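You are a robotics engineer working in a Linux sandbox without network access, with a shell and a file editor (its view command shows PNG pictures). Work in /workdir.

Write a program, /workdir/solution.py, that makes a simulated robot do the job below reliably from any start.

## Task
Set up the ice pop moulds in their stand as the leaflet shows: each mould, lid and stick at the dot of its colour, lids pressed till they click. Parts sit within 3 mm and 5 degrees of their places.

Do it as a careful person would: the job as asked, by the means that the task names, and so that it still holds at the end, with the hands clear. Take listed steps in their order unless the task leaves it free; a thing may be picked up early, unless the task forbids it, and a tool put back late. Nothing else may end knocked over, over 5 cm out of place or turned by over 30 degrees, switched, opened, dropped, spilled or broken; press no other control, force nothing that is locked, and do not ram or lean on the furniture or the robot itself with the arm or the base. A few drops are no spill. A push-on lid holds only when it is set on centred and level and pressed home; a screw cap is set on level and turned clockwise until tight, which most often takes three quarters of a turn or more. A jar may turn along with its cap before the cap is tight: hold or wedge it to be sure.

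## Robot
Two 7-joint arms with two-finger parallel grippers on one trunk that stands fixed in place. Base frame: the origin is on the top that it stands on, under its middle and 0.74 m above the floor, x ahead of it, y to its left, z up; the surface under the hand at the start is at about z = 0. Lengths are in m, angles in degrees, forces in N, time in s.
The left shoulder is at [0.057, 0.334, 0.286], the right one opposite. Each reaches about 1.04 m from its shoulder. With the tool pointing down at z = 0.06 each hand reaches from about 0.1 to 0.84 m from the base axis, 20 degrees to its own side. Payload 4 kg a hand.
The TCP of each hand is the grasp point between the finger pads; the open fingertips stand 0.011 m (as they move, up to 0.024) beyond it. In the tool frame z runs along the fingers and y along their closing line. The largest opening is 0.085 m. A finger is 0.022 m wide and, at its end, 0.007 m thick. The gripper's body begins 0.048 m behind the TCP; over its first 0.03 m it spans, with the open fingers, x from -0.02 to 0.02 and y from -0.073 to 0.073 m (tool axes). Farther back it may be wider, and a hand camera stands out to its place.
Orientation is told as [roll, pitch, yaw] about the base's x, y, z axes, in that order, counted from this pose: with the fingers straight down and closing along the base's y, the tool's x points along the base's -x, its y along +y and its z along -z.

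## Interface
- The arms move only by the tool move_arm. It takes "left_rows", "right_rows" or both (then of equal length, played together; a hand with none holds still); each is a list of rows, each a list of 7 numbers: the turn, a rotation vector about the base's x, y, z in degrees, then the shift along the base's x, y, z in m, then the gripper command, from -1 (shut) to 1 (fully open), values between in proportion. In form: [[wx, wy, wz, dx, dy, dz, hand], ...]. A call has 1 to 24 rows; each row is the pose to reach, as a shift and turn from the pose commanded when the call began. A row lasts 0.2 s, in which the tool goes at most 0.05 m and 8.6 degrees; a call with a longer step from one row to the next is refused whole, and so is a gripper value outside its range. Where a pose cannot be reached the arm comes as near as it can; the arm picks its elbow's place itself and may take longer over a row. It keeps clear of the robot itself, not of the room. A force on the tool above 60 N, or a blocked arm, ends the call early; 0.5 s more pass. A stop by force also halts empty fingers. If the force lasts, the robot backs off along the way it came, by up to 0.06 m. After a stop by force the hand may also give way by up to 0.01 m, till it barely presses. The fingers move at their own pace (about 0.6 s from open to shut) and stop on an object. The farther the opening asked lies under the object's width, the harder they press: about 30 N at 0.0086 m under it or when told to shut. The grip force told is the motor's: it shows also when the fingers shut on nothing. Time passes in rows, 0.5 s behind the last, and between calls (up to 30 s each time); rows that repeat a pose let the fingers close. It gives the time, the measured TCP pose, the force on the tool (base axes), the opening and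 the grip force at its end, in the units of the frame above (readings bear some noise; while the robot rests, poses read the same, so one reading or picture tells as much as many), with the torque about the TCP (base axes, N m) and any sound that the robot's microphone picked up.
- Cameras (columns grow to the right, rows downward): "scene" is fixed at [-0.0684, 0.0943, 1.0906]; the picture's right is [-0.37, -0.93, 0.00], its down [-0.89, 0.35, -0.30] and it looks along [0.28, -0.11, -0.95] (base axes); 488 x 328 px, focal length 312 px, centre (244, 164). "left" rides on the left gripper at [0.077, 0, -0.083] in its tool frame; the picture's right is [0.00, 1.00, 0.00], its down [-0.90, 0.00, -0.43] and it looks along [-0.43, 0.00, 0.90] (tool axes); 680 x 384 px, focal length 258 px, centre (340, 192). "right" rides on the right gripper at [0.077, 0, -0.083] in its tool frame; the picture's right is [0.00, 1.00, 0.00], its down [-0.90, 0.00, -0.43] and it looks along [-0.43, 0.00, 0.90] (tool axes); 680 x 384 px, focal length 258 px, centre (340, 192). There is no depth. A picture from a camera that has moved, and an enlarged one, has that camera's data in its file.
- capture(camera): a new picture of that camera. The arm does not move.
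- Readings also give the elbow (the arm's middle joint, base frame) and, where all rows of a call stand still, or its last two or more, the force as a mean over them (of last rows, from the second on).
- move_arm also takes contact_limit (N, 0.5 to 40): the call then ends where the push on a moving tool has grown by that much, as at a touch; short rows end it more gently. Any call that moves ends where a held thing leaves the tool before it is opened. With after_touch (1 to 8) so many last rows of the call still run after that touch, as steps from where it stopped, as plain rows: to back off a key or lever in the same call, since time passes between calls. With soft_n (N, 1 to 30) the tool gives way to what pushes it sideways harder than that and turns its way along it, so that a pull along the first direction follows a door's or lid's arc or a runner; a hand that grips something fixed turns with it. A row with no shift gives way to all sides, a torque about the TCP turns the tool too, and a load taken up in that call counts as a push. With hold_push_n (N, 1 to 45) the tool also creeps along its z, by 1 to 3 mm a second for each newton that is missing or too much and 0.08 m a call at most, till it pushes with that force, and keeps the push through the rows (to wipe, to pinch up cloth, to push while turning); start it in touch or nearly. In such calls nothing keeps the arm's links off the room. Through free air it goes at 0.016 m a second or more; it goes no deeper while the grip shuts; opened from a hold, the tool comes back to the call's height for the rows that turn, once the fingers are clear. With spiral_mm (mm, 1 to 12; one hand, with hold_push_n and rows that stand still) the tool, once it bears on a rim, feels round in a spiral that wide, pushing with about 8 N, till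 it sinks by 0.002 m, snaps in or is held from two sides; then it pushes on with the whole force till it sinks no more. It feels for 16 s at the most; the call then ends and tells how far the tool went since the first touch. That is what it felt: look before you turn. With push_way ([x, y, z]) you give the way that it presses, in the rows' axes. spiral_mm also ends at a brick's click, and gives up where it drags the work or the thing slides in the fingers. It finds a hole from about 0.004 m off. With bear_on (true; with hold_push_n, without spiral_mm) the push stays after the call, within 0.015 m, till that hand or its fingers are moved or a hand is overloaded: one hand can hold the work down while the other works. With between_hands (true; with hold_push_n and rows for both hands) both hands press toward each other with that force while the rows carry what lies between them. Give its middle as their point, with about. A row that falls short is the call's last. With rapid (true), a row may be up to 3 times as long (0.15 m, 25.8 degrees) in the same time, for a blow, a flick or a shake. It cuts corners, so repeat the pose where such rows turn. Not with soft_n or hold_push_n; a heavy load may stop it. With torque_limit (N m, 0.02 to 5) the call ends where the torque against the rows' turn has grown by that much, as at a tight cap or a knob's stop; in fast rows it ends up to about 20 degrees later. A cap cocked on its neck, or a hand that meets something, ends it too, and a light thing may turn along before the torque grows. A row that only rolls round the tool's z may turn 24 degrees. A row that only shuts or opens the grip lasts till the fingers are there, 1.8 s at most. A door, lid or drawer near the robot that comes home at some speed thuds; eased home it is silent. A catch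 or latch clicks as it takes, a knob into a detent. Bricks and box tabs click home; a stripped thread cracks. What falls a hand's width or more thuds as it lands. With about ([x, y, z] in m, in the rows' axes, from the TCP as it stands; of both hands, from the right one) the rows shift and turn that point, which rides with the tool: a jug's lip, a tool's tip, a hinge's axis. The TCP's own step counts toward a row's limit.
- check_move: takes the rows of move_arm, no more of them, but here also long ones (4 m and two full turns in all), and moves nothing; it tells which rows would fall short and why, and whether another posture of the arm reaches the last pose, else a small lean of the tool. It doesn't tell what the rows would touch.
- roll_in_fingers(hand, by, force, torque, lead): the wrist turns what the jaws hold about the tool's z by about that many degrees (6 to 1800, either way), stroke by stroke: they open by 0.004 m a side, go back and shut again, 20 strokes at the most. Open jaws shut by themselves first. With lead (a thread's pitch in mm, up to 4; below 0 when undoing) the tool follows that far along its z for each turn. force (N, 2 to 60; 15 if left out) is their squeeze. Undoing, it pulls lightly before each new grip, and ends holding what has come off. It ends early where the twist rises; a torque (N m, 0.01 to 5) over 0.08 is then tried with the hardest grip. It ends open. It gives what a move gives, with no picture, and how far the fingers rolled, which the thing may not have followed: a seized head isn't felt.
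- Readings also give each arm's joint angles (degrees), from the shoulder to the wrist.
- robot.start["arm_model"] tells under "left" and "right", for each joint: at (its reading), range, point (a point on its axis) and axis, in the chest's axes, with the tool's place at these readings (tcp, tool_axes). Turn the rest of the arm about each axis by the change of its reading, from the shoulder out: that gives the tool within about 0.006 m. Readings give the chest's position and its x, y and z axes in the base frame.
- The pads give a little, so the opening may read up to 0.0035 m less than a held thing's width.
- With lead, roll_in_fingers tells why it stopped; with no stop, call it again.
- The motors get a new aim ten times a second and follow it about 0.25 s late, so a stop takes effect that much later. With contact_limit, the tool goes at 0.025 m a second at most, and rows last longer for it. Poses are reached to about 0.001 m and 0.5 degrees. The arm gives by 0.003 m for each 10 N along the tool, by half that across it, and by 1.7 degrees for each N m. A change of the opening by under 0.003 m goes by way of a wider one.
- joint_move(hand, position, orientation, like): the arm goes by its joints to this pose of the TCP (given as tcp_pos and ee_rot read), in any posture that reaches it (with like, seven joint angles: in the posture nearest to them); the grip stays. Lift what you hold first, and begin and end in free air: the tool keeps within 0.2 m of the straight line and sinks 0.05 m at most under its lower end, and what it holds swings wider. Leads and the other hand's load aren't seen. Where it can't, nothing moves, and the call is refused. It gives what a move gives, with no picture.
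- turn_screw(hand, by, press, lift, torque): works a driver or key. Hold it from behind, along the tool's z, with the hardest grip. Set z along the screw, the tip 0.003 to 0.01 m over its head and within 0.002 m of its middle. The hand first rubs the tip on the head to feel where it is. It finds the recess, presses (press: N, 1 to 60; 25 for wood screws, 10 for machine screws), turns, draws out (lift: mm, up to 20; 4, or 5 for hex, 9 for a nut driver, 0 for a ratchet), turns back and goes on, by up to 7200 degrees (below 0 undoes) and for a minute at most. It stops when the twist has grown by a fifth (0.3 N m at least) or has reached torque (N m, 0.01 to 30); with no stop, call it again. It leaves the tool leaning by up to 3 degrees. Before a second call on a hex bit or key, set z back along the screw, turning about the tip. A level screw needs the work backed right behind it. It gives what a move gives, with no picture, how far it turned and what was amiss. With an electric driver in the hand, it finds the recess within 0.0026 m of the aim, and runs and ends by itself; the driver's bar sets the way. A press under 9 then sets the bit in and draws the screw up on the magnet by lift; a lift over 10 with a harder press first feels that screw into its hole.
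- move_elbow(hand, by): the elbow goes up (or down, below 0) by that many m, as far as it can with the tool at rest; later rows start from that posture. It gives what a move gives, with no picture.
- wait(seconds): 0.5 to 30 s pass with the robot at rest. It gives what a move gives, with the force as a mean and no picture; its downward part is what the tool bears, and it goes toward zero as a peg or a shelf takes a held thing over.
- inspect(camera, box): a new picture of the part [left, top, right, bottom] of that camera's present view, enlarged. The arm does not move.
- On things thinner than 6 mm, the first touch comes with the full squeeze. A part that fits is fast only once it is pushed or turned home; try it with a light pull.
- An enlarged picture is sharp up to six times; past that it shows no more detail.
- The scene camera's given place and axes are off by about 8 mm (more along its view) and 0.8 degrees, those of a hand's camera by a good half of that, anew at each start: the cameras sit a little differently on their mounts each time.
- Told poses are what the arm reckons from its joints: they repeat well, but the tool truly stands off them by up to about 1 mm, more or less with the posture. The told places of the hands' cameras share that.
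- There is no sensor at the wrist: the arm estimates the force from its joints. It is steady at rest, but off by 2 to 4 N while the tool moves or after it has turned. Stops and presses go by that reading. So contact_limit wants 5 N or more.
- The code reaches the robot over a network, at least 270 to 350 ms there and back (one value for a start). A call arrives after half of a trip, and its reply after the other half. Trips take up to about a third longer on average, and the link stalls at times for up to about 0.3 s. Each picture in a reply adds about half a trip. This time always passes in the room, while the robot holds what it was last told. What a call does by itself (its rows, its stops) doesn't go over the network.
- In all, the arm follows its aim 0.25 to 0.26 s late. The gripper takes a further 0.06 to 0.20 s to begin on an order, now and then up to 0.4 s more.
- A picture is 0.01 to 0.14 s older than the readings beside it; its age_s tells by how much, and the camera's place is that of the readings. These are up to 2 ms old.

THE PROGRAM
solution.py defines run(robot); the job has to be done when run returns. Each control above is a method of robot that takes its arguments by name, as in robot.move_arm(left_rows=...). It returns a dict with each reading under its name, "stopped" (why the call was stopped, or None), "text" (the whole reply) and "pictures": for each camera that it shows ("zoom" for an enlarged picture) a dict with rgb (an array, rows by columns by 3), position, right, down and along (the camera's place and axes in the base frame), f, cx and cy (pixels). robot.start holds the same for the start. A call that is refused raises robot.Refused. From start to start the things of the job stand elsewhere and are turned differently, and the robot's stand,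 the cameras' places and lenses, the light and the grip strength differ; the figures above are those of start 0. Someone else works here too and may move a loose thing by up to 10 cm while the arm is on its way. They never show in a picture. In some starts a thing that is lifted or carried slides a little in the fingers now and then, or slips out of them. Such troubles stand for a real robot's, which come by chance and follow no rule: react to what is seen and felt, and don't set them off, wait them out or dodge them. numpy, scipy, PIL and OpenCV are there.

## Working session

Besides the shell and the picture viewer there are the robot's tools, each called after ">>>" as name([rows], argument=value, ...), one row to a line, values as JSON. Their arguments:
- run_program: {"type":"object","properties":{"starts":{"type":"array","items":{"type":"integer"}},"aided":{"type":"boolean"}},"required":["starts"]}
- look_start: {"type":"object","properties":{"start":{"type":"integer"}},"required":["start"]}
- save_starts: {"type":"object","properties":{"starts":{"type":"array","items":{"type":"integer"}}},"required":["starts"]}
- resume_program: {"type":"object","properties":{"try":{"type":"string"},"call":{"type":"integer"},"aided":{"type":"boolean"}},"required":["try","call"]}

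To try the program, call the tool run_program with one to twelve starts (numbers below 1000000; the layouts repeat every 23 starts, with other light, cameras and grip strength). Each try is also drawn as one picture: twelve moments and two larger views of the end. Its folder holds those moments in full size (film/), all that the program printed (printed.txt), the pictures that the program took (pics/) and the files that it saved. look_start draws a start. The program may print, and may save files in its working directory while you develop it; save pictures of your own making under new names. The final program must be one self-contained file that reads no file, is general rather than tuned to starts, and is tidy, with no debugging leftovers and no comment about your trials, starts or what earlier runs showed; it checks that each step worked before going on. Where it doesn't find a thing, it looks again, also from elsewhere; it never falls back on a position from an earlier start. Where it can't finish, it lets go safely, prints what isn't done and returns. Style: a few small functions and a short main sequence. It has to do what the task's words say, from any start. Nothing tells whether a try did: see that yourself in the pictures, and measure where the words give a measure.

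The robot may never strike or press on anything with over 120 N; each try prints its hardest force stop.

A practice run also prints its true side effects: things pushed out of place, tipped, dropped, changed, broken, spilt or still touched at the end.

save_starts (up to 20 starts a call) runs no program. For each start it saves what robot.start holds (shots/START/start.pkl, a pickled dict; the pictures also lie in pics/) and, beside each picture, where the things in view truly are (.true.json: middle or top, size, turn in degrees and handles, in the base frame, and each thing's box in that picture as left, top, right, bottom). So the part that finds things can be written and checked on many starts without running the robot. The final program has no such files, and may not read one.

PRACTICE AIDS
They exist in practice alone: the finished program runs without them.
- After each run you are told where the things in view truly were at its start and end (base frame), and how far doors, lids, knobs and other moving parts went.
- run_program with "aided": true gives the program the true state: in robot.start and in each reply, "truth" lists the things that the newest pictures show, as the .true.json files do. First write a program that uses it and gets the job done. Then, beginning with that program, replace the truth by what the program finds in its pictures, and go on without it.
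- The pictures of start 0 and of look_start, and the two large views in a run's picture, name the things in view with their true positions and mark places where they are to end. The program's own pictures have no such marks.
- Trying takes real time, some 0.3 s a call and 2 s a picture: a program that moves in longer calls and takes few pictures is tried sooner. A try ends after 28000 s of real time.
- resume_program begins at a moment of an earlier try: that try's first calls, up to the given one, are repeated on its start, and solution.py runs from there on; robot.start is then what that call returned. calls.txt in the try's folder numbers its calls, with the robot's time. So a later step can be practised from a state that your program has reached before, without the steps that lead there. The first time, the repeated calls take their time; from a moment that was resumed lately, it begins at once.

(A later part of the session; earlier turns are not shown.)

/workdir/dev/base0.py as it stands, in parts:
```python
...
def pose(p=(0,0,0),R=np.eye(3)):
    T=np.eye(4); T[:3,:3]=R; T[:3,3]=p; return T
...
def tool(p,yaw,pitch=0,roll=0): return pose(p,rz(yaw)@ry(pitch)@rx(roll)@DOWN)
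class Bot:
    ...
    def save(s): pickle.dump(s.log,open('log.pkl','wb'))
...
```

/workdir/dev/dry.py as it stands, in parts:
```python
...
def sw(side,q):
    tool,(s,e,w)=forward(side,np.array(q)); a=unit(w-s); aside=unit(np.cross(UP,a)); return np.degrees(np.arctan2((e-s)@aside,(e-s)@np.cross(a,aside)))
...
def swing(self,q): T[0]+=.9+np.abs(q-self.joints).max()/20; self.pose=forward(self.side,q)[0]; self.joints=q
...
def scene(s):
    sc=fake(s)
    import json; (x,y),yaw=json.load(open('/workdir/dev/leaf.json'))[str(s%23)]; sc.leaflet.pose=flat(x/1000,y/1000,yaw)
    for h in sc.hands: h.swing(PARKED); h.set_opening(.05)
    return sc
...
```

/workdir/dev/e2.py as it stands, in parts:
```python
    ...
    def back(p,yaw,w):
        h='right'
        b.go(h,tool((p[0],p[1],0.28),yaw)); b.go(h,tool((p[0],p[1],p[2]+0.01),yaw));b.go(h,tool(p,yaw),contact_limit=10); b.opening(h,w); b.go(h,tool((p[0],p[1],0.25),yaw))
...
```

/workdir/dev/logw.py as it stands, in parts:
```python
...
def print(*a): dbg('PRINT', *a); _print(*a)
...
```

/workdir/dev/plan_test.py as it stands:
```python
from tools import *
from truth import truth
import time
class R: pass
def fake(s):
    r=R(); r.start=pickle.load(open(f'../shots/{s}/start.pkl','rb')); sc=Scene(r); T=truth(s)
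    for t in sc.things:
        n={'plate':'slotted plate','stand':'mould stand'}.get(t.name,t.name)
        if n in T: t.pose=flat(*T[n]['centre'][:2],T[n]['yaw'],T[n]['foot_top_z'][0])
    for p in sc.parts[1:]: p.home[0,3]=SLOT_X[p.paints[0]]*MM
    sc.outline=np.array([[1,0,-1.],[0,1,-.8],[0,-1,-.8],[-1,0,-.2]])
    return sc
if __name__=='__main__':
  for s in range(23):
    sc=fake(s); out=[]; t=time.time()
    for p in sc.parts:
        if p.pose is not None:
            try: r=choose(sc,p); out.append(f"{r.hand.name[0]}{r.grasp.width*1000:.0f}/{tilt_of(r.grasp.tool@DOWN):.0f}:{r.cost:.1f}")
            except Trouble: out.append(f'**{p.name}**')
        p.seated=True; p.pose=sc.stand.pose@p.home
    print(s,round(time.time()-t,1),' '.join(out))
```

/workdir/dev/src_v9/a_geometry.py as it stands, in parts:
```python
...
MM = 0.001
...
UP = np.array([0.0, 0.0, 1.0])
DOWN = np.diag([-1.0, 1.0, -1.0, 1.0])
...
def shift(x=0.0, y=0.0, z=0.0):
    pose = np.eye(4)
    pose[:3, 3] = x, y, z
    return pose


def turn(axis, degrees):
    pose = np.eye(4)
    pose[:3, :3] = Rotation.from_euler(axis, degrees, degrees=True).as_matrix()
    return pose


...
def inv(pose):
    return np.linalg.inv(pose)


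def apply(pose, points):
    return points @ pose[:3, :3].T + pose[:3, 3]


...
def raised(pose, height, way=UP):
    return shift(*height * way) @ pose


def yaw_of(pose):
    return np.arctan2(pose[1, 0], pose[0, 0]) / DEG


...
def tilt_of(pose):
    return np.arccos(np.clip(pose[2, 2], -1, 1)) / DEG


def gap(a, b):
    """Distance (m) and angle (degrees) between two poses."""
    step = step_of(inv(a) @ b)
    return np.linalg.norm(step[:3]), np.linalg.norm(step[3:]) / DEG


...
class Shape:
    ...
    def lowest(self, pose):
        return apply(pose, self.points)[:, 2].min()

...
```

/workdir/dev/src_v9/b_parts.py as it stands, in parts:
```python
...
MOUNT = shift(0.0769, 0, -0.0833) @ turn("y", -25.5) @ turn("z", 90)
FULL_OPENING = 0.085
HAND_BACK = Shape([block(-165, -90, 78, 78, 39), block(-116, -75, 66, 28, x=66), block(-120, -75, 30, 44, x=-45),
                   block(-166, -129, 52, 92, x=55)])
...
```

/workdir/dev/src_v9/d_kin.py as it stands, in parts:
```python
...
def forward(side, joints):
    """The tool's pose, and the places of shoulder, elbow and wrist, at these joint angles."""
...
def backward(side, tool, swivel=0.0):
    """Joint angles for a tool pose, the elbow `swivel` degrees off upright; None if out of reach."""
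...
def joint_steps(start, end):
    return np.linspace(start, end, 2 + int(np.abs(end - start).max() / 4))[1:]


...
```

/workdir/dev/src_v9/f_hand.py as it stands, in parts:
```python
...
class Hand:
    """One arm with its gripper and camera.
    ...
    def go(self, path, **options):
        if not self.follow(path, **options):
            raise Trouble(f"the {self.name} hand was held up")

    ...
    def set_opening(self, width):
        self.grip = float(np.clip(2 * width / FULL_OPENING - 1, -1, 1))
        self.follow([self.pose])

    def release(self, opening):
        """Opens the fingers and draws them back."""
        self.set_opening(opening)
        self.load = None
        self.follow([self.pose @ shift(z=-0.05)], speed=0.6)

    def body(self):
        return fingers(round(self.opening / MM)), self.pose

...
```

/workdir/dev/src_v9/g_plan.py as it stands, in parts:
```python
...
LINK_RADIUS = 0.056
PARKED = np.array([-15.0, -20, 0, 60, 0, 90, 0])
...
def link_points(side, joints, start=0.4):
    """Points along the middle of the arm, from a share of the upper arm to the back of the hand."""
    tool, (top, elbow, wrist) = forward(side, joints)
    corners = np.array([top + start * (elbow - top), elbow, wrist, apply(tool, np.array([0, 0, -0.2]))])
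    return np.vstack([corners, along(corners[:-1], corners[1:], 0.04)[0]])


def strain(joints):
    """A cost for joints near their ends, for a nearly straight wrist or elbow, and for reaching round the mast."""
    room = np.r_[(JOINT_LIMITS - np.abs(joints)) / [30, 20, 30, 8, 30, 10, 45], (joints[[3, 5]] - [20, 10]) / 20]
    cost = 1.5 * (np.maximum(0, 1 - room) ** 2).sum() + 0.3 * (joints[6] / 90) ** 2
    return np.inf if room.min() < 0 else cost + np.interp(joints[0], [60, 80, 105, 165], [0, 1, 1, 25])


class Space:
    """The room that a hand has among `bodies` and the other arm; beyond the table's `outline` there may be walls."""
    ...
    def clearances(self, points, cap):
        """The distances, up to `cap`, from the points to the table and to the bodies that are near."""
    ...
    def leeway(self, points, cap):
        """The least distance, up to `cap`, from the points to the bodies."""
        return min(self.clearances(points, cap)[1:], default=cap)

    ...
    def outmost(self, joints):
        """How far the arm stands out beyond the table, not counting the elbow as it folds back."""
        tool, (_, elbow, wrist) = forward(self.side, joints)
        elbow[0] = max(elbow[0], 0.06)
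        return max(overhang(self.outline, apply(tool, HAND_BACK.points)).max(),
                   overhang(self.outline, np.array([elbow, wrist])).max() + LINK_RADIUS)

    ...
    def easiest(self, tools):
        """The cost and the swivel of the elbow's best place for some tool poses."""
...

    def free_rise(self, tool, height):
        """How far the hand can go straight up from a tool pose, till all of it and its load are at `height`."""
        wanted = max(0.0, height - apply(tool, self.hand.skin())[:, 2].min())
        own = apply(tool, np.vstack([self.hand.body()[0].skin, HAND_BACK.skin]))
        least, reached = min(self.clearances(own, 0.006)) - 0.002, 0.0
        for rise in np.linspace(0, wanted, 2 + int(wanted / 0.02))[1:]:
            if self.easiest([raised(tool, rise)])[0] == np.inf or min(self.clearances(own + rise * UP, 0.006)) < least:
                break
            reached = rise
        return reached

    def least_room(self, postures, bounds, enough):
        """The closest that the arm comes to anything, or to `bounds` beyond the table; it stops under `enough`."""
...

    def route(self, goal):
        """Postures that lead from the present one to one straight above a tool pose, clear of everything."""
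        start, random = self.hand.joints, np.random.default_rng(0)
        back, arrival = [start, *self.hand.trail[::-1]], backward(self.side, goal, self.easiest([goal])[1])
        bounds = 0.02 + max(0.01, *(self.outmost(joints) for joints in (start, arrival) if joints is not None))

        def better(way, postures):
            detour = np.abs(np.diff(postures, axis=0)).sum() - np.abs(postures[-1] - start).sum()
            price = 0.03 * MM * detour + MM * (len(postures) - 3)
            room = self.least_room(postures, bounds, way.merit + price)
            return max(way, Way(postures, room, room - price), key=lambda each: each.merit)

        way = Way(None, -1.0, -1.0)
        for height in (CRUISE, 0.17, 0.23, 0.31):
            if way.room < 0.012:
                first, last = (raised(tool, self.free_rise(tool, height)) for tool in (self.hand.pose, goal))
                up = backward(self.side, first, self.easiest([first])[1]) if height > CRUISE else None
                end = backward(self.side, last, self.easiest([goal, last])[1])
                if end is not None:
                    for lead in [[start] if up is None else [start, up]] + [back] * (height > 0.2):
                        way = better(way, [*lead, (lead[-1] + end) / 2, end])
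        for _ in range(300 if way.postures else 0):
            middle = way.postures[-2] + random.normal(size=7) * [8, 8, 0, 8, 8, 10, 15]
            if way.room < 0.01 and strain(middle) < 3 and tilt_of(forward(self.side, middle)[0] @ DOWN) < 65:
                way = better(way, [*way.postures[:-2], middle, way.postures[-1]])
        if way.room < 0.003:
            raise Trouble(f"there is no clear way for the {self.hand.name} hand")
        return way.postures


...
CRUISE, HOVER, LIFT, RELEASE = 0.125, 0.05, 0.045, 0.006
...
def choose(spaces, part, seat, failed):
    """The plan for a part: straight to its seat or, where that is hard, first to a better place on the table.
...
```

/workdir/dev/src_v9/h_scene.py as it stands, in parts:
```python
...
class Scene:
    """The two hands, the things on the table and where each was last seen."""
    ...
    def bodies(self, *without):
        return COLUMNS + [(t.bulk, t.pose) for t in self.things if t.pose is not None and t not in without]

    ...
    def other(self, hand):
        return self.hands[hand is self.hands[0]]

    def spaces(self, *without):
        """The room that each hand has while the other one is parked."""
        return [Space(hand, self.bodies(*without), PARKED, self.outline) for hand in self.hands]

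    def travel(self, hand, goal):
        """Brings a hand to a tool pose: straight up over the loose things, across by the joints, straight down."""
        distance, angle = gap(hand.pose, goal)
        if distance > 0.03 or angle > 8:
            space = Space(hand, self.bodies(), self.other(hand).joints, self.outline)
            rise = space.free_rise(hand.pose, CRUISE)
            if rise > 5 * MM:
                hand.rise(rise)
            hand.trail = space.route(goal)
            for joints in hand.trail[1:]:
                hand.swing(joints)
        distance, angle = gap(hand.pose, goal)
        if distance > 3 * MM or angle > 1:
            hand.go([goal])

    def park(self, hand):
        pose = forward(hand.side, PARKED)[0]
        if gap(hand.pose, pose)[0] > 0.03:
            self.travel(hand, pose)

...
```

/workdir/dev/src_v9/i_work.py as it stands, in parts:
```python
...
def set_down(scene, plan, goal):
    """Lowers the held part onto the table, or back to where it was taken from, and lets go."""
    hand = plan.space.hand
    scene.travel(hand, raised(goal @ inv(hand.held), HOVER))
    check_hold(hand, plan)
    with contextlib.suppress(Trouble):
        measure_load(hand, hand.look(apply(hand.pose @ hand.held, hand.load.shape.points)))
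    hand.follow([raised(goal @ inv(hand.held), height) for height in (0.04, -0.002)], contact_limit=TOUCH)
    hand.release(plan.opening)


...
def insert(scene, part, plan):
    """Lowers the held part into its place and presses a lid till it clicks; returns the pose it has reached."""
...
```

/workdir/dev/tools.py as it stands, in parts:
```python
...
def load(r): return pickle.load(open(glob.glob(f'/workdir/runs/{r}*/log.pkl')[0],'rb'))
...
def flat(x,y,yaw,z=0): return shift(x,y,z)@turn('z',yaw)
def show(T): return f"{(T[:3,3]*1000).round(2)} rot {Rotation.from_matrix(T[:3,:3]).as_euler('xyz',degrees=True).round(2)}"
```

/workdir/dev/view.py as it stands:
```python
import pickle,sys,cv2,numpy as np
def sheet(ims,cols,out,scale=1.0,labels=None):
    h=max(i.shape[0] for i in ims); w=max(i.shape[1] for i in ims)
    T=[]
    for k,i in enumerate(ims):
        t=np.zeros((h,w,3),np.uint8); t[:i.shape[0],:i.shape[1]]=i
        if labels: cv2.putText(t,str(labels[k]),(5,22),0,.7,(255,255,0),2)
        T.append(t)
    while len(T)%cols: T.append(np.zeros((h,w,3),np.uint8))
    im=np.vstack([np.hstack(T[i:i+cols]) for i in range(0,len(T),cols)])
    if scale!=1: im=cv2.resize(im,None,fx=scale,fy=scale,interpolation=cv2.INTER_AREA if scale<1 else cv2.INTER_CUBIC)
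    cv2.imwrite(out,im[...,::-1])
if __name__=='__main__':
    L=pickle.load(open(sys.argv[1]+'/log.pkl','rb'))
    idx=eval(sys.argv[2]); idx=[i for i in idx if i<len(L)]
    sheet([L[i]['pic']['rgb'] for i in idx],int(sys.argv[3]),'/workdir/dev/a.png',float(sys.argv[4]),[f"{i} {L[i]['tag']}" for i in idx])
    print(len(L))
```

```bash
cd /workdir; cat dev/dry.py; echo ------; cat dev/tools.py; echo ------; cat dev/mkresume.py; echo -----; cat dev/state.py; echo ----; cat dev/truth.py; nproc
```

```text
# kinematic dry run: no pictures, perfect arm
import tools, sys, time
from tools import *
from plan_test import fake
T=[0];W=[0]
def sw(side,q):
    tool,(s,e,w)=forward(side,np.array(q)); a=unit(w-s); aside=unit(np.cross(UP,a)); return np.degrees(np.arctan2((e-s)@aside,(e-s)@np.cross(a,aside)))
def follow(self,path,speed=1.0,**o):
    P=spaced([self.pose,*path],speed); T[0]+=.2*len(P)*(1 if 'contact_limit' not in o else 4)+.9; self.pose=path[-1]
    q=backward(self.side,self.pose,sw(self.side,self.joints))
    if q is not None: self.joints=q
    self.opening=max((self.grip+1)*.0425,W[0] if self.load else 0); return True
Hand.follow=follow
def swing(self,q): T[0]+=.9+np.abs(q-self.joints).max()/20; self.pose=forward(self.side,q)[0]; self.joints=q
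Hand.swing=swing
Hand.look=lambda *a:None
def scene(s):
    sc=fake(s)
    import json; (x,y),yaw=json.load(open('/workdir/dev/leaf.json'))[str(s%23)]; sc.leaflet.pose=flat(x/1000,y/1000,yaw)
    for h in sc.hands: h.swing(PARKED); h.set_opening(.05)
    return sc
def do(sc,p,out):
    for k in range(5):
        r,direct=choose(sc.spaces(p),p,sc.stand.pose@p.home,[]); h=r.space.hand; W[0]=r.grasp.width
        out.append(f"{r.cost:.0f}"+('' if direct else f'R{tilt_of(r.goal):.0f}'))
        sc.park(sc.other(h)); h.set_opening(r.opening); sc.travel(h,raised(p.pose@r.grasp.tool,HOVER,r.way)); h.go([p.pose@r.grasp.tool]); h.held=inv(r.grasp.tool); h.load=p; p.pose=None; h.set_opening(0); h.go([raised(h.pose,.045,r.way)])
        g=r.goal@r.grasp.tool; sc.travel(h,raised(g,p.kind.depth+.035 if direct else HOVER)); h.go([g]); h.load=None; h.set_opening(r.grasp.width+RELEASE); h.rise(.045)
        if direct: return
        p.pose=r.goal
        if p.shape is LID and tilt_of(r.goal)<50: p.pose=flat(*r.goal[:2,3],yaw_of(r.goal))
if __name__=='__main__':
  for s in (eval(sys.argv[1]) if len(sys.argv)>1 else range(23)):
    sc=scene(s); t=time.time(); out=[]
    n=[len(sc.visit(h,sc.stations(h,st))) for st in STATIONS for h in sc.hands]
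    T[0]=0
    for p in sc.parts:
        if p.pose is not None:
          try: do(sc,p,out)
          except Trouble as e:
            out.append(f'[{p.name} {e}]')
            for h in sc.hands: h.load=None; h.swing(PARKED)
        p.seated=True; p.pose=sc.stand.pose@p.home
    print(s,n,round(T[0]),round(time.time()-t,1),' '.join(out),flush=True)
------
import sys,pickle,glob
sys.path.insert(0,'/workdir/dev')
from view import sheet
from scipy.optimize import least_squares
for f in sorted(glob.glob('/workdir/src/[a-y]_*.py')): exec(compile(open(f).read(),f,'exec'))
np.set_printoptions(precision=4,suppress=True,linewidth=170)
def load(r): return pickle.load(open(glob.glob(f'/workdir/runs/{r}*/log.pkl')[0],'rb'))
def draw(v,items,screens=(),im=None):
    im=np.ascontiguousarray(v.rgb.copy()) if im is None else im
    for shape,pose in items:
        e=Edges(v,shape,pose,2*MM,screens)
        if not len(e.points): continue
        m,t=e.match(pose,.35*MM)
        for p,tt in zip(e.pixels,t): cv2.circle(im,tuple(int(x) for x in np.rint(p*16)),12,(0,255,0) if tt>.3 else (255,0,255),-1,cv2.LINE_AA,4)
    return im
def flat(x,y,yaw,z=0): return shift(x,y,z)@turn('z',yaw)
def show(T): return f"{(T[:3,3]*1000).round(2)} rot {Rotation.from_matrix(T[:3,:3]).as_euler('xyz',degrees=True).round(2)}"
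------
# writes state.py: restores a run's scene at a call and installs only the named parts
import sys,glob,pickle,os
d=sorted(glob.glob(f'/workdir/runs/*{sys.argv[1]}'))[-1]; n=int(sys.argv[2])
S=pickle.load(open(d+'/states.pkl','rb')) if os.path.exists(d+'/states.pkl') else pickle.load(open(d+'/log.pkl','rb'))['states']
open('/workdir/dev/state.py','w').write(f'''
STATE = {S[n]!r}
ONLY = {sys.argv[3:]!r}
def _restore(sc):
    for t in sc.things:
        pose, seated, home = STATE['things'][t.name]; t.pose = None if pose is None else np.array(pose)
        if home is not None: t.seated, t.home = seated, np.array(home)
    for h, (c, b, g) in zip(sc.hands, STATE['hands']): h.correction, h.balance, h.grip = np.array(c), np.array(b), g
    sc.outline, sc.slots = np.array(STATE['outline']), STATE['slots']
    LOG.extend([('pad', {{}}, {{}})] * 30)
    if ONLY: sc.stages = [[p for n in ONLY for p in sc.parts if p.name == n]]
Scene.first_survey = _restore
_init = Scene.__init__
def _ini(sc, robot):
    pics = {{n: robot.capture(camera=n)['pictures'][n] for n in SIDE}}
    robot.start = dict(robot.wait(seconds=0.5), pictures=pics); _init(sc, robot)
Scene.__init__ = _ini
''')
-----

STATE = {'things': {'leaflet': ([[-0.0302280069568035, 0.999543029386639, 0.0, 0.4827402069068982], [-0.999543029386639, -0.0302280069568035, 0.0, -0.007928371745648052], [0.0, 0.0, 1.0, 0.0], [0.0, 0.0, 0.0, 1.0]], None, None), 'plate': ([[0.05712838637876801, 0.9983668401292974, 0.0, 0.28833652081516675], [-0.9983668401292974, 0.057128386378767985, 0.0, -0.01904136506740043], [0.0, 0.0, 1.0, 0.074], [0.0, 0.0, 0.0, 1.0]], True, [[0.9999999999999999, 2.778146049860459e-16, 0.0, 1.3877787807814457e-17], [-2.493940578610717e-16, 0.9999999999999999, 0.0, 0.003999999999999948], [0.0, 0.0, 1.0, 0.074],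 [0.0, 0.0, 0.0, 1.0]]), 'stand': ([[0.05712838637876827, 0.9983668401292976, 0.0, 0.2843430534546496], [-0.9983668401292976, 0.05712838637876827, 0.0, -0.019269878612915486], [0.0, 0.0, 1.0, 0.0], [0.0, 0.0, 0.0, 1.0]], None, None), 'block': ([[-0.13432267091381883, 0.9909376469175938, 0.0, 0.44300455792533333], [-0.9909376469175938, -0.13432267091381883, 0.0, -0.3677886260887633], [0.0, 0.0, 1.0, 0.0], [0.0, 0.0, 0.0, 1.0]], None, None), 'red mould': ([[-0.05712838637876816, -0.9983668401292978, 1.202608249597144e-19, 0.28176675638160853], [0.9983668401292976, -0.05712838637876816, -2.0723330041279805e-19, 0.0957708215474688], [-1.1313934808309295e-19, -4.04260501292325e-20, 1.0000000000000002, 0.011000000000000001], [0.0, 0.0, 0.0, 1.0]], True, [[-1.0, -1.2683351296075597e-16, 2.1376516217721858e-19, -0.11499999999999999], [1.1315088092367456e-16, -1.0000000000000002, 1.0822551574984291e-19, 0.004000000000000059], [-1.1313934808309295e-19, -4.04260501292325e-20, 1.0000000000000002, 0.011000000000000001], [0.0, 0.0, 0.0, 1.0]]), 'orange mould': ([[0.05712838637876828, 0.9983668401292976, -2.519746277963552e-19, 0.2843946621550318], [-0.9983668401292976, 0.05712838637876827, -5.840037165600704e-19, 0.049845946901521124], [1.8683965274645464e-19, 1.0603603029473248e-19, 1.0, 0.011000000000000001], [0.0, 0.0, 0.0, 1.0]], True, [[1.0, 1.1338219621194996e-18, 5.686550412314468e-19, -0.069], [4.10219925546888e-18, 1.0, -2.849263029120833e-19, 0.0040000000000000036], [1.8683965274645464e-19, 1.0603603029473248e-19, 1.0, 0.011000000000000001], [0.0, 0.0, 0.0, 1.0]]), 'yellow mould': ([[0.05712838637876827, 0.9983668401292978, -7.965335104305007e-21, 0.2870225679284551], [-0.9983668401292976, 0.057128386378768284, -1.9009956361149255e-19, 0.0039210722555734386], [1.8879537936373687e-19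, -1.8528171810462755e-20, 1.0, 0.011], [0.0, 0.0, 0.0, 1.0]], True, [[1.0, 5.319793410862873e-19, 1.8933405389128907e-19, -0.02300000000000001], [2.888857255190275e-18, 1.0000000000000002, -1.8812407759088537e-20, 0.003999999999999948], [1.8879537936373687e-19, -1.8528171810462755e-20, 1.0, 0.011], [0.0, 0.0, 0.0, 1.0]]), 'green mould': ([[-0.057128386378768145, -0.9983668401292976, -2.815647360396717e-19, 0.2896504737018785], [0.9983668401292976, -0.05712838637876814, 1.531574097850236e-19, -0.04200380239037426], [-1.3211040197862888e-19, 5.421111847180106e-19, 0.9999999999999999, 0.010999999999999996], [0.0, 0.0, 0.0, 1.0]], True, [[-1.0, -1.3196515770328878e-16, -1.6899261828057219e-19, 0.023000000000000007], [1.2724390029058656e-16, -1.0, -2.7235526012879653e-19, 0.004000000000000059], [-1.3211040197862888e-19, 5.421111847180106e-19, 0.9999999999999999, 0.010999999999999996], [0.0, 0.0, 0.0, 1.0]]), 'blue mould': ([[0.05712838637876827, 0.9983668401292978, -1.5439622309068302e-19, 0.29227837947530183], [-0.9983668401292976, 0.05712838637876827, 3.467253929852302e-20, -0.08792867703632194], [9.580733183926612e-20, -1.0764731770821437e-18, 0.9999999999999999, 0.011], [0.0, 0.0, 0.0, 1.0]], True, [[1.0, 9.473823822377099e-18, -4.343632058687236e-20, 0.069], [-2.235377644851916e-18, 1.0000000000000002, -1.5216328315316421e-19, 0.0040000000000000036], [9.580733183926612e-20, -1.0764731770821437e-18, 0.9999999999999999, 0.011], [0.0, 0.0, 0.0, 1.0]]), 'purple mould': ([[0.05712838637876801, 0.9983668401292974, -1.0226022503751628e-18, 0.29490628524872525], [-0.9983668401292976, 0.05712838637876801, -2.5954250127953636e-20, -0.13385355168226964], [5.548575031887643e-20, 6.298344251028405e-19, 1.0, 0.011], [0.0, 0.0, 0.0, 1.0]], True, [[1.0, 2.5089397213590223e-16, -3.250775378305974e-20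, 0.115], [-2.54588925514731e-16, 0.9999999999999999, -1.0224149018456408e-18, 0.004000000000000115], [5.548575031887643e-20, 6.298344251028405e-19, 1.0, 0.011], [0.0, 0.0, 0.0, 1.0]]), 'red lid': ([[-0.057128386378768145, -0.9983668401292976, 2.560372412465285e-19, 0.2817667563816084], [0.9983668401292976, -0.05712838637876815, 6.507260723497771e-19, 0.0957708215474688], [-1.366176577166985e-19, 5.635090007319785e-19, 1.0, 0.08900000000000001], [0.0, 0.0, 0.0, 1.0]], True, [[-1.0, -1.2019828655077326e-16, -6.3503633819630985e-19, -0.115], [1.2645929126659906e-16, -1.0, 2.9279402198665562e-19, 0.003999999999999948], [-1.366176577166985e-19, 5.635090007319785e-19, 1.0, 0.08900000000000001], [0.0, 0.0, 0.0, 1.0]]), 'orange lid': ([[0.05712838637876826, 0.9983668401292974, -2.932258049544881e-19, 0.2843946621550318], [-0.9983668401292974, 0.05712838637876827, 2.389495567967766e-19, 0.04984594690152111], [-2.839434735476522e-19, -2.107866757942344e-19, 1.0, 0.089], [0.0, 0.0, 0.0, 1.0]], True, [[0.9999999999999999, -5.347319345931189e-18, -2.553108310511593e-19, -0.06899999999999999], [-3.117773744689967e-18, 0.9999999999999999, -2.790961177310603e-19, 0.0040000000000000036], [-2.839434735476522e-19, -2.107866757942344e-19, 1.0, 0.089], [0.0, 0.0, 0.0, 1.0]]), 'yellow lid': ([[0.05712838637876828, 0.9983668401292978, 4.620782481210238e-19, 0.28702256792845515], [-0.9983668401292976, 0.05712838637876828, -1.8160151426127988e-18, 0.003921072255573425], [-4.077424922918581e-19, 1.0557470849198502e-19, 0.9999999999999999, 0.089], [0.0, 0.0, 0.0, 1.0]], True, [[1.0, 2.8104851117044254e-18, 1.839447084253177e-18, -0.022999999999999993], [9.016548956599493e-18, 1.0000000000000002, 3.5757758573219007e-19, 0.0040000000000000036], [-4.077424922918581e-19, 1.0557470849198502e-19, 0.9999999999999999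, 0.089], [0.0, 0.0, 0.0, 1.0]]), 'green lid': ([[0.05712838637876826, 0.9983668401292974, -9.782968307750124e-20, 0.2896504737018784], [-0.9983668401292974, 0.05712838637876827, 1.2316116219705823e-18, -0.04200380239037426], [-1.2442946792008672e-18, -5.88999547748761e-20, 1.0, 0.08900000000000001], [0.0, 0.0, 0.0, 1.0]], True, [[0.9999999999999999, -4.585159226133001e-18, -1.2351890552274528e-18, 0.023], [1.1599752915969463e-18, 0.9999999999999999, -2.730992695641862e-20, 0.003999999999999948], [-1.2442946792008672e-18, -5.88999547748761e-20, 1.0, 0.08900000000000001], [0.0, 0.0, 0.0, 1.0]]), 'blue lid': ([[-0.05712838637876813, -0.9983668401292974, -2.2226897140237805e-20, 0.2922783794753019], [0.9983668401292974, -0.05712838637876814, 4.990564949108548e-19, -0.08792867703632194], [2.3847910589958747e-20, -3.047054329349511e-20, 0.9999999999999999, 0.08899999999999998], [0.0, 0.0, 0.0, 1.0]], True, [[-0.9999999999999999, -1.254384240209982e-16, -4.995112426379815e-19, 0.069], [1.3078449702087333e-16, -0.9999999999999999, 6.319695202322978e-21, 0.004000000000000059], [2.3847910589958747e-20, -3.047054329349511e-20, 0.9999999999999999, 0.08899999999999998], [0.0, 0.0, 0.0, 1.0]]), 'purple lid': ([[-0.05712838637876814, -0.9983668401292978, -1.451308390966154e-18, 0.2949062852487252], [0.9983668401292974, -0.057128386378768145, 1.2722074753708534e-20, -0.13385355168226964], [2.754147791397203e-19, -1.2277101029670855e-18, 1.0, 0.08900000000000001], [0.0, 0.0, 0.0, 1.0]], True, [[-0.9999999999999999, -1.3726418524930341e-16, -9.561220408561162e-20, 0.11500000000000003], [1.2384218267412542e-16, -1.0000000000000002, -1.4482113807399447e-18, 0.004000000000000059], [2.754147791397203e-19, -1.2277101029670855e-18, 1.0, 0.08900000000000001], [0.0, 0.0, 0.0, 1.0]]), 'red stick':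 (None, False, [[1.0000000000000002, 1.7722187232381085e-18, 3.229054502693139e-19, -0.11500000000000002], [-1.1254048923029378e-18, 1.0, -1.0382759989893853e-19, 0.0040000000000000036], [-8.9360677172949e-20, -1.1053704697379299e-19, 0.9999999999999999, 0.03699999999999999], [0.0, 0.0, 0.0, 1.0]]), 'orange stick': ([[-0.13224565169138625, 0.9912169730229201, 0.0, 0.4453416989026143], [-0.9912169730229201, -0.13224565169138625, 0.0, -0.3500053795712034], [0.0, 0.0, 0.9999999999999999, 0.005], [0.0, 0.0, 0.0, 1.0]], False, [[1.0, 0.0, 0.0, -0.069], [0.0, 1.0, 0.0, 0.004], [0.0, 0.0, 1.0, 0.037], [0.0, 0.0, 0.0, 1.0]]), 'yellow stick': ([[-0.12710606898929355, 0.9918891305111116, 0.0, 0.43024727070095814], [-0.9918891305111116, -0.12710606898929355, 0.0, -0.45667140223839225], [0.0, 0.0, 1.0, 0.005], [0.0, 0.0, 0.0, 1.0]], False, [[1.0, 0.0, 0.0, -0.023], [0.0, 1.0, 0.0, 0.004], [0.0, 0.0, 1.0, 0.037], [0.0, 0.0, 0.0, 1.0]]), 'green stick': ([[-0.1343523993016965, 0.9909336167483055, 0.0, 0.45516514709914974], [-0.9909336167483055, -0.1343523993016965, 0.0, -0.2770242034448423], [0.0, 0.0, 1.0, 0.005], [0.0, 0.0, 0.0, 1.0]], False, [[1.0, 0.0, 0.0, 0.023], [0.0, 1.0, 0.0, 0.004], [0.0, 0.0, 1.0, 0.037], [0.0, 0.0, 0.0, 1.0]]), 'blue stick': ([[-0.1267364887409903, 0.991936420554062, 0.0, 0.44031684648146635], [-0.991936420554062, -0.1267364887409903, 0.0, -0.3864400842566747], [0.0, 0.0, 1.0, 0.005], [0.0, 0.0, 0.0, 1.0]], False, [[1.0, 0.0, 0.0, 0.069], [0.0, 1.0, 0.0, 0.004], [0.0, 0.0, 1.0, 0.037], [0.0, 0.0, 0.0, 1.0]]), 'purple stick': ([[-0.14127866887266988, 0.9899698670775624, 0.0, 0.45056141267408045], [-0.9899698670775624, -0.14127866887266988, 0.0, -0.31331544250550536], [0.0, 0.0, 1.0, 0.005], [0.0, 0.0, 0.0, 1.0]], False, [[1.0, 0.0, 0.0, 0.115], [0.0, 1.0, 0.0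, 0.004], [0.0, 0.0, 1.0, 0.037], [0.0, 0.0, 0.0, 1.0]])}, 'hands': [([[0.9999882661315961, 0.002531458033777942, -0.004130292888781142, 0.000137780939965622], [-0.0025393071729439562, 0.999994978070325, -0.0018962471391044881, 0.00525343306365107], [0.0041254718766865085, 0.0019067129711490076, 0.9999896724103909, -0.0062653096947030825], [0.0, 0.0, 0.0, 1.0]], [0.9376136574065709, 0.9448669938157824, 0.9626567794034332], -0.2941176470588236), ([[0.9999881051945186, 0.004485222999681466, -0.0019163100268915826, 0.0018774985957297236], [-0.004485516062264138, 0.999989928972186, -0.00014866020796483313, -0.0014181847932189901], [0.0019156239534961123, 0.00015725407908591155, 0.9999981528263058, -0.002404484761971956], [0.0, 0.0, 0.0, 1.0]], [0.8225988384739679, 0.8020658678970493, 0.8004032981612392], -0.52)], 'outline': [[1.0, -0.0, -0.830000000000001], [-1.0, -0.0, -0.1], [-0.9805806756909199, -0.19611613513818488, -0.18042684432712963], [0.9950371902099892, -0.09950371902099892, -0.8776228017652113], [-0.0, -1.0, -0.6199999999999997], [-0.9615239476408237, 0.2747211278973763, -0.21153526848098042], [-0.041630544712181326, 0.9991330730923519, -0.5620123536144493], [0.31622776601683794, 0.9486832980505139, -0.7937316927022648], [0.0, 1.0, -0.5700000000000014]], 'slots': [0, 1, 2, 3, 4, 5]}
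ONLY = ['red stick']
def _restore(sc):
    for t in sc.things:
        pose, seated, home = STATE['things'][t.name]; t.pose = None if pose is None else np.array(pose)
        if home is not None: t.seated, t.home = seated, np.array(home)
    for h, (c, b, g) in zip(sc.hands, STATE['hands']): h.correction, h.balance, h.grip = np.array(c), np.array(b), g
    sc.outline, sc.slots = np.array(STATE['outline']), STATE['slots']
    LOG.extend([('pad', {}, {})] * 30)
    if ONLY: sc.stages = [[p for n in ONLY for p in sc.parts if p.name == n]]
Scene.first_survey = _restore
_init = Scene.__init__
def _ini(sc, robot):
    pics = {n: robot.capture(camera=n)['pictures'][n] for n in SIDE}
    robot.start = dict(robot.wait(seconds=0.5), pictures=pics); _init(sc, robot)
Scene.__init__ = _ini
----
import json,glob
def truth(s):
    T={}
    for f in glob.glob(f'/workdir/shots/{s}/pics/*.true.json'):
        for t in json.load(open(f))['things']: T[t['name']]=t
    return T
if __name__=='__main__':
    import numpy as np, cv2
    names=set()
    tiles=[]
    C=dict(red=(0,0,255),orange=(0,140,255),yellow=(0,220,220),green=(0,180,0),blue=(255,100,0),purple=(180,0,150))
    for s in range(23):
        T=truth(s); names|=set(T)
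        im=np.full((260,500,3),255,np.uint8)
        P=lambda x,y:(int(250-y*350),int(230-x*350))
        for y in (.33,-.33): cv2.circle(im,P(.06,y),16,(0,0,0),1)
        cv2.circle(im,P(0,0),16,(0,0,0),1)
        for n,t in T.items():
            c=np.array(t['centre'][:2]); a=np.radians(t['yaw']); R=np.array([[np.cos(a),-np.sin(a)],[np.sin(a),np.cos(a)]])
            q=[c+R@(np.array(k)*t['size'][:2]/2) for k in [(1,1),(1,-1),(-1,-1),(-1,1)]]
            cv2.polylines(im,[np.array([P(*p) for p in q])],True,C.get(n.split()[0],(90,90,90)),1)
        cv2.putText(im,str(s),(5,25),0,.8,(0,0,0),2); cv2.rectangle(im,(0,0),(499,259),(0,0,0))
        tiles.append(im)
        print(s,len(T),[(n,T[n]['centre'],T[n]['yaw']) for n in ('mould stand','slotted plate') if n in T], [ (n,t['tilt']) for n,t in T.items() if t['tilt']>2])
    tiles.append(np.zeros_like(im))
    cv2.imwrite('/workdir/dev/layouts.png',np.vstack([np.hstack(tiles[i:i+4]) for i in range(0,24,4)]))
    print(sorted(names))
2
```

```bash
cd /workdir; python3 - <<'E'
import sys; sys.path.insert(0,'dev')
from PIL import Image
p='runs/030_start269/pics/'
fs=['282_zoom','284_zoom','293_zoom','319_zoom']
ims=[Image.open(p+f+'.png').convert('RGB').resize((510,288)) for f in fs]
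W=Image.new('RGB',(1020,576+400))
for i,im in enumerate(ims): W.paste(im,((i%2)*510,(i//2)*288))
for i,f in enumerate(['10_534s','11_647s']):
    im=Image.open('runs/030_start269/film/'+f+'.png').convert('RGB'); im.thumbnail((510,400)); W.paste(im,(i*510,576))
W.save('dev/a.png')
E
```

```text
(no output)
```

View /workdir/dev/a.png

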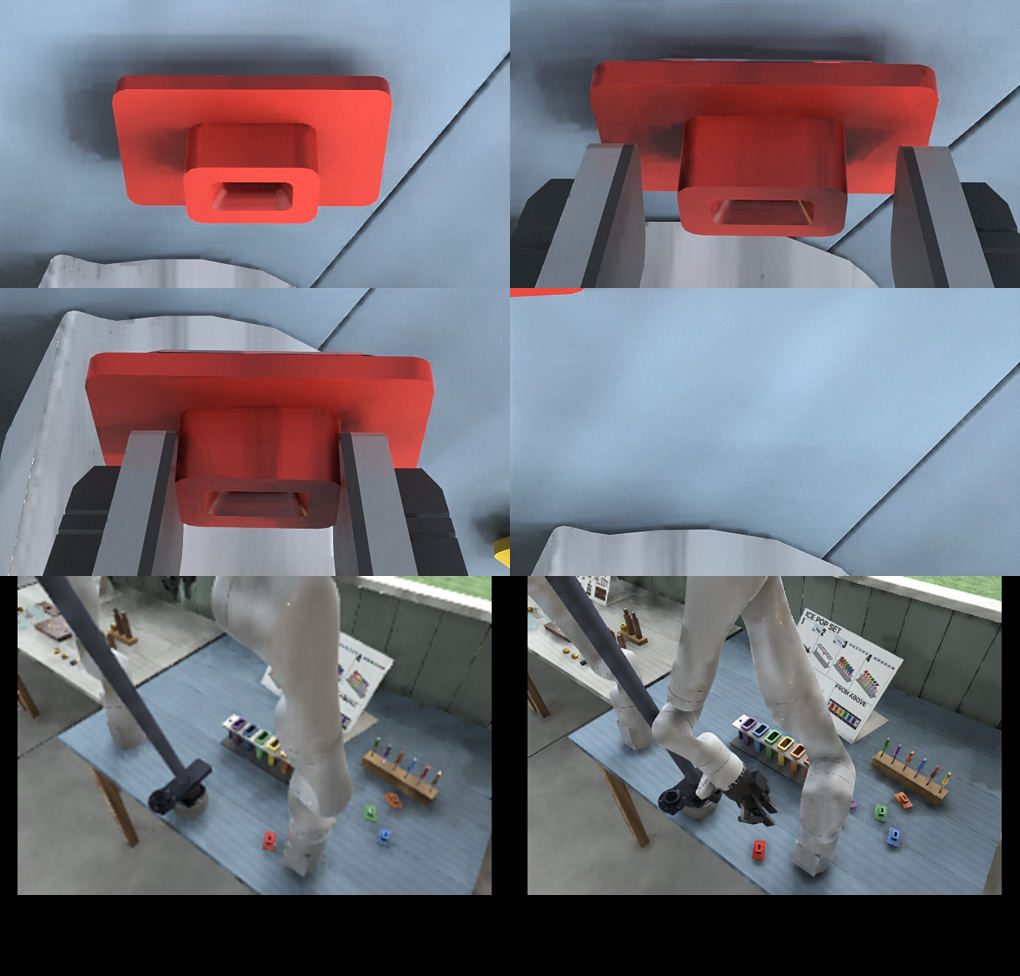

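```bash
cd /workdir; sed -n 1,40p dev/plan_test.py; cat > dev/k2.py <<'E'
import tools
from dry import *
sc=scene(16)
print(sc.outline)
for p in sc.parts[:7]: p.seated=True; p.pose=sc.stand.pose@p.home
p=sc.parts[7]; print(p.name,show(p.pose),show(sc.stand.pose))
failed=[]
def room(h):
    sp=Space(h,sc.bodies(),sc.other(h).joints,sc.outline)
    return round(1000*sp.least_room([h.joints,h.joints+[0,0,0,0,0,0,0.01],h.joints],1,-1),1)
for k in range(2):
    r,direct=choose(sc.spaces(p),p,sc.stand.pose@p.home,failed); h=r.space.hand
    print(h.name,r.cost,direct,tilt_of(r.grasp.tool@DOWN)); failed.append(r)
    sc.park(sc.other(h)); h.set_opening(r.opening); sc.travel(h,raised(p.pose@r.grasp.tool,HOVER,r.way))
    print('cam',show(h.pose@MOUNT),h.joints.round(),room(h),[q.round().tolist() for q in h.trail])
    for i in range(2):
        h.release(r.opening); print('  back',room(h),h.joints.round())
        try: sc.park(h); print('parked'); break
        except Trouble as e: print(e)
    h.swing(PARKED)
E
cd dev; time python3 k2.py
```

```text
from tools import *
from truth import truth
import time
class R: pass
def fake(s):
    r=R(); r.start=pickle.load(open(f'../shots/{s}/start.pkl','rb')); sc=Scene(r); T=truth(s)
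    for t in sc.things:
        n={'plate':'slotted plate','stand':'mould stand'}.get(t.name,t.name)
        if n in T: t.pose=flat(*T[n]['centre'][:2],T[n]['yaw'],T[n]['foot_top_z'][0])
    for p in sc.parts[1:]: p.home[0,3]=SLOT_X[p.paints[0]]*MM
    sc.outline=np.array([[1,0,-1.],[0,1,-.8],[0,-1,-.8],[-1,0,-.2]])
    return sc
if __name__=='__main__':
  for s in range(23):
    sc=fake(s); out=[]; t=time.time()
    for p in sc.parts:
        if p.pose is not None:
            try: r=choose(sc,p); out.append(f"{r.hand.name[0]}{r.grasp.width*1000:.0f}/{tilt_of(r.grasp.tool@DOWN):.0f}:{r.cost:.1f}")
            except Trouble: out.append(f'**{p.name}**')
        p.seated=True; p.pose=sc.stand.pose@p.home
    print(s,round(time.time()-t,1),' '.join(out))
[[ 1.   0.  -1. ]
 [ 0.   1.  -0.8]
 [ 0.  -1.  -0.8]
 [-1.   0.  -0.2]]
red lid [  38. -244.    0.] rot [  0.   0. -64.] [263. -80.   0.] rot [ 0.  0. 89.]
left 6.401366838420124 True 23.99999999999997
cam [ -10.23 -145.11  132.54] rot [130.5   0.   26. ] [ 63.  57. -64. 102.  85.  63.  82.] 6.7 [[-15.0, -20.0, -0.0, 60.0, -0.0, 90.0, -0.0], [36.0, 14.0, -36.0, 98.0, 30.0, 88.0, 37.0], [60.0, 49.0, -72.0, 96.0, 74.0, 69.0, 93.0]]
  back 4.8 [ 62.  52. -69. 103.  80.  66.  84.]
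parked
right 8.457942612118082 True 34.999999999999986
cam [ -13.82 -137.76  111.41] rot [119.5   0.   26. ] [112.  30.   0. 139.   3.  46.   1.] 16.1 [[-15.0, -20.0, -0.0, 60.0, -0.0, 90.0, 0.0], [61.0, -34.0, 0.0, 94.0, 13.0, 67.0, 25.0], [112.0, -3.0, 0.0, 115.0, 2.0, 103.0, 4.0]]
  back 3.3 [113.  24.  -0. 132.   2.  59.   2.]
there is no clear way for the right hand
  back -0.1 [113.  21.  -0. 124.   2.  70.   2.]
there is no clear way for the right hand
real	0m8.871s
user	0m8.787s
sys	0m0.112s
```

```bash
cd /workdir; python3 - <<'E'
import re
def sub(f,a,b):
    s=open(f).read(); assert s.count(a)==1,(f,a,s.count(a)); open(f,'w').write(s.replace(a,b))
g='src/g_plan.py'
s=open(g).read()
i=s.index('    def free_rise('); j=s.index('    def route(')
s=s[:i]+'''    def free_length(self, tool, wanted, way=UP):
        """How much of a straight move from a tool pose the arm has room for."""
        own = apply(tool, np.vstack([self.hand.body()[0].skin, HAND_BACK.skin]))
        least, reached = min(self.clearances(own, 0.006)) - 0.002, 0.0
        for length in np.linspace(0, wanted, 2 + int(wanted / 0.02))[1:]:
            room = min(self.clearances(own + length * way, 0.006))
            if room < least or self.easiest([raised(tool, length, way)])[0] == np.inf:
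                break
            reached = length
        return reached

    def free_rise(self, tool, height):
        """How far the hand can go straight up from a tool pose, till all of it and its load are at `height`."""
        return self.free_length(tool, max(0.0, height - apply(tool, self.hand.skin())[:, 2].min()))

    def room_at(self, joints, points):
        """The closest, up to 2 cm, that the arm comes to anything; `points` are those of hand and load."""
        skin = apply(forward(self.side, joints)[0], points)
        return min(skin[:, 2].min() - 0.02, *self.clearances(skin, 0.02),
                   *self.clearances(link_points(self.side, joints), LINK_RADIUS + 0.02) - LINK_RADIUS + 0.005)

    def least_room(self, postures, bounds, enough):
        """The closest that the arm comes to anything, or to `bounds` beyond the table; it stops under `enough`."""
        room, points = 0.02, self.hand.skin()
        steps = np.vstack([joint_steps(start, end) for start, end in zip(postures, postures[1:])])
        for joints in steps[:-1]:
            room = min(room, self.room_at(joints, points), bounds - self.outmost(joints))
            if room < enough:
                break
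        return room

    def way_off(self):
        """Small steps of the joints that win room, if the arm stands too close to something for a route to begin."""
        postures, points, random = [self.hand.joints], self.hand.skin(), np.random.default_rng(0)
        room = self.room_at(postures[0], points)
        while -0.006 < room < 0.006:
            near = [joints for joints in postures[-1] + random.uniform(-2.5, 2.5, (60, 7)) if strain(joints) < np.inf]
            best = max(near, key=lambda joints: self.room_at(joints, points), default=postures[-1])
            if self.room_at(best, points) < room + MM:
                break
            postures, room = [*postures, best], self.room_at(best, points)
        return postures[1:]

'''+s[j:]
open(g,'w').write(s)

sub('src/f_hand.py','''    def release(self, opening):
        """Opens the fingers and draws them back."""
        self.set_opening(opening)
        self.load = None
        self.follow([self.pose @ shift(z=-0.05)], speed=0.6)

''','')
h='src/h_scene.py'
sub(h,'''    def travel(self, hand, goal):''','''    def space_now(self, hand):
        return Space(hand, self.bodies(), self.other(hand).joints, self.outline)

    def release(self, hand, opening):
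        """Opens the fingers and draws them back as far as there is room."""
        hand.set_opening(opening)
        hand.load, back = None, -hand.pose[:3, 2]
        hand.follow([raised(hand.pose, self.space_now(hand).free_length(hand.pose, 0.05, back), back)], speed=0.6)

    def travel(self, hand, goal):''')
sub(h,'''            space = Space(hand, self.bodies(), self.other(hand).joints, self.outline)
            rise''','''            space = self.space_now(hand)
            rise''')
sub(h,'''            hand.trail = space.route(goal)
''','''            for joints in space.way_off():
                hand.swing(joints)
            hand.trail = space.route(goal)
''')
w='src/i_work.py'
s=open(w).read(); assert s.count('hand.release(plan.opening)')==2
open(w,'w').write(s.replace('hand.release(plan.opening)','scene.release(hand, plan.opening)'))
E
cat > dev/k3.py <<'E'
# fuzz: parts near the mast and the arms' bases; can the arm always get away again?
import tools, sys
from dry import *
import dry
OLD=len(sys.argv)>3
rng=np.random.default_rng(int(sys.argv[1])); end=time.time()+float(sys.argv[2])
def follow(self,path,speed=1.0,**o):
    d=gap(self.pose,path[-1])[0]; self.pose=path[-1]
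    q=backward(self.side,self.pose,sw(self.side,self.joints)+rng.normal()*40*d)
    if q is not None: self.joints=q
    self.opening=max((self.grip+1)*.0425,W[0] if self.load else 0); return True
Hand.follow=follow
offs=[]
_off=Space.way_off
def off(s):
    r=[] if OLD else _off(s)
    if r: offs.append(len(r))
    return r
Space.way_off=off
if OLD:
    def rel(sc,h,o): h.set_opening(o); h.load=None; h.follow([h.pose@shift(z=-.05)])
    Scene.release=rel
n=0; stats=collections.Counter()
while time.time()<end:
    s=int(rng.integers(23)); sc=scene(s); sc.outline=np.array([[1,0,-.85],[0,1,-.65],[0,-1,-.65],[-1,0,-.12]])
    kind=rng.choice(['lid','lid','mould','fallen'])
    for p in sc.parts[:1 if kind=='mould' else 7]: p.seated=True; p.pose=sc.stand.pose@p.home
    p=sc.parts[(1 if kind=='mould' else 7)+int(rng.integers(6))]; p.pose=None
    sp=sc.spaces(p)[0]
    while True:
        pose=flat(rng.uniform(-.06,.17),rng.uniform(-.5,.5),rng.uniform(0,360))
        if kind=='fallen': pose=pose@turn('y',122); pose=raised(pose,-p.shape.lowest(pose))
        if sp.leeway(apply(pose,p.shape.skin),.02)>.008: break
    p.pose=pose; failed=[]; out=[]
    for k in range(2):
        try: r,direct=choose(sc.spaces(p),p,sc.stand.pose@p.home,failed)
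        except Trouble: out.append('noplan'); stats['noplan']+=1; break
        h=r.space.hand; W[0]=r.grasp.width; failed.append(r)
        out.append(f"{h.name[0]}{r.cost:.0f}{'' if direct else 'R'}")
        h.set_opening(r.opening)
        try: sc.travel(h,raised(p.pose@r.grasp.tool,HOVER,r.way))
        except Trouble: out.append('noway'); stats['noway']+=1; continue
        keep=h.pose,h.joints,h.trail,h.grip,h.opening
        for case in ('hover','down','wide','load'):
            h.pose,h.joints,h.trail,h.grip,h.opening=keep; offs.clear(); stats[case]+=1
            try:
                if case!='hover': h.go([pose@r.grasp.tool])
                if case=='load':
                    if r.grasp.width==0: continue
                    h.held=inv(r.grasp.tool); h.load=p; p.pose=None; h.set_opening(0); h.go([raised(h.pose,.045,r.way)])
                    sc.travel(h,raised(r.goal@r.grasp.tool,p.kind.depth+.035 if direct else HOVER))
                else:
                    p.pose=None; sc.release(h,r.opening)
                    if case=='wide': h.set_opening(FULL_OPENING)
                    sc.park(h)
            except Trouble: out.append(f'STUCK-{case}'); stats['STUCK'+case]+=1
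            finally: h.load=None; p.pose=pose
            if offs: out.append(f'off{offs}-{case}'); stats['off']+=1
        h.swing(PARKED)
    print(s,kind,pose[:2,3].round(3).tolist(),round(yaw_of(pose)),*out,flush=True)
print(dict(stats))
E
cd dev; sed -i 's/h.release(r.opening)/sc.release(h,r.opening)/' k2.py; export OMP_NUM_THREADS=1 OPENBLAS_NUM_THREADS=1; python3 k2.py | tail -8; (python3 k3.py 1 200 > k3a.out 2>&1 &  python3 k3.py 1 200 old > k3b.out 2>&1; wait); grep -c . k3a.out k3b.out; grep "STUCK\|off\|no\|Error" k3a.out; echo OLD; grep "STUCK\|Error" k3b.out
```

```text
left 6.401366838420124 True 23.99999999999997
cam [ -10.23 -145.11  132.54] rot [130.5   0.   26. ] [ 63.  57. -64. 102.  85.  63.  82.] 6.7 [[-15.0, -20.0, -0.0, 60.0, -0.0, 90.0, -0.0], [36.0, 14.0, -36.0, 98.0, 30.0, 88.0, 37.0], [60.0, 49.0, -72.0, 96.0, 74.0, 69.0, 93.0]]
  back 11.4 [ 62.  53. -68. 103.  82.  65.  83.]
parked
right 8.457942612118082 True 34.999999999999986
cam [ -13.82 -137.76  111.41] rot [119.5   0.   26. ] [112.  30.   0. 139.   3.  46.   1.] 16.1 [[-15.0, -20.0, -0.0, 60.0, -0.0, 90.0, 0.0], [61.0, -34.0, 0.0, 94.0, 13.0, 67.0, 25.0], [112.0, -3.0, 0.0, 115.0, 2.0, 103.0, 4.0]]
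  back 10.7 [112.  28.  -0. 136.   3.  51.   1.]
parked
k3a.out:31
k3b.out:34
10 mould [-0.029, -0.097] 73 r4 STUCK-load l5
5 mould [-0.024, 0.257] 113 r15R STUCK-wide r16R off[1]-down off[1]-wide
9 mould [-0.039, 0.334] -174 l68R r69 noway
12 lid [0.166, 0.232] -61 r2 r4 off[1]-wide
18 lid [0.117, -0.213] 170 r4 l4 off[1]-wide off[1]-load
{'hover': 59, 'down': 59, 'wide': 59, 'load': 59, 'STUCKload': 1, 'STUCKwide': 1, 'off': 5, 'noway': 1}
OLD
10 mould [-0.029, -0.097] 73 r4 STUCK-load l5
5 mould [-0.024, 0.257] 113 r15R STUCK-wide r16R STUCK-down STUCK-wide
2 lid [0.112, 0.23] -42 r4 STUCK-load r5
{'hover': 63, 'down': 63, 'wide': 63, 'load': 63, 'STUCKload': 2, 'STUCKwide': 2, 'STUCKdown': 1, 'noway': 3}
```

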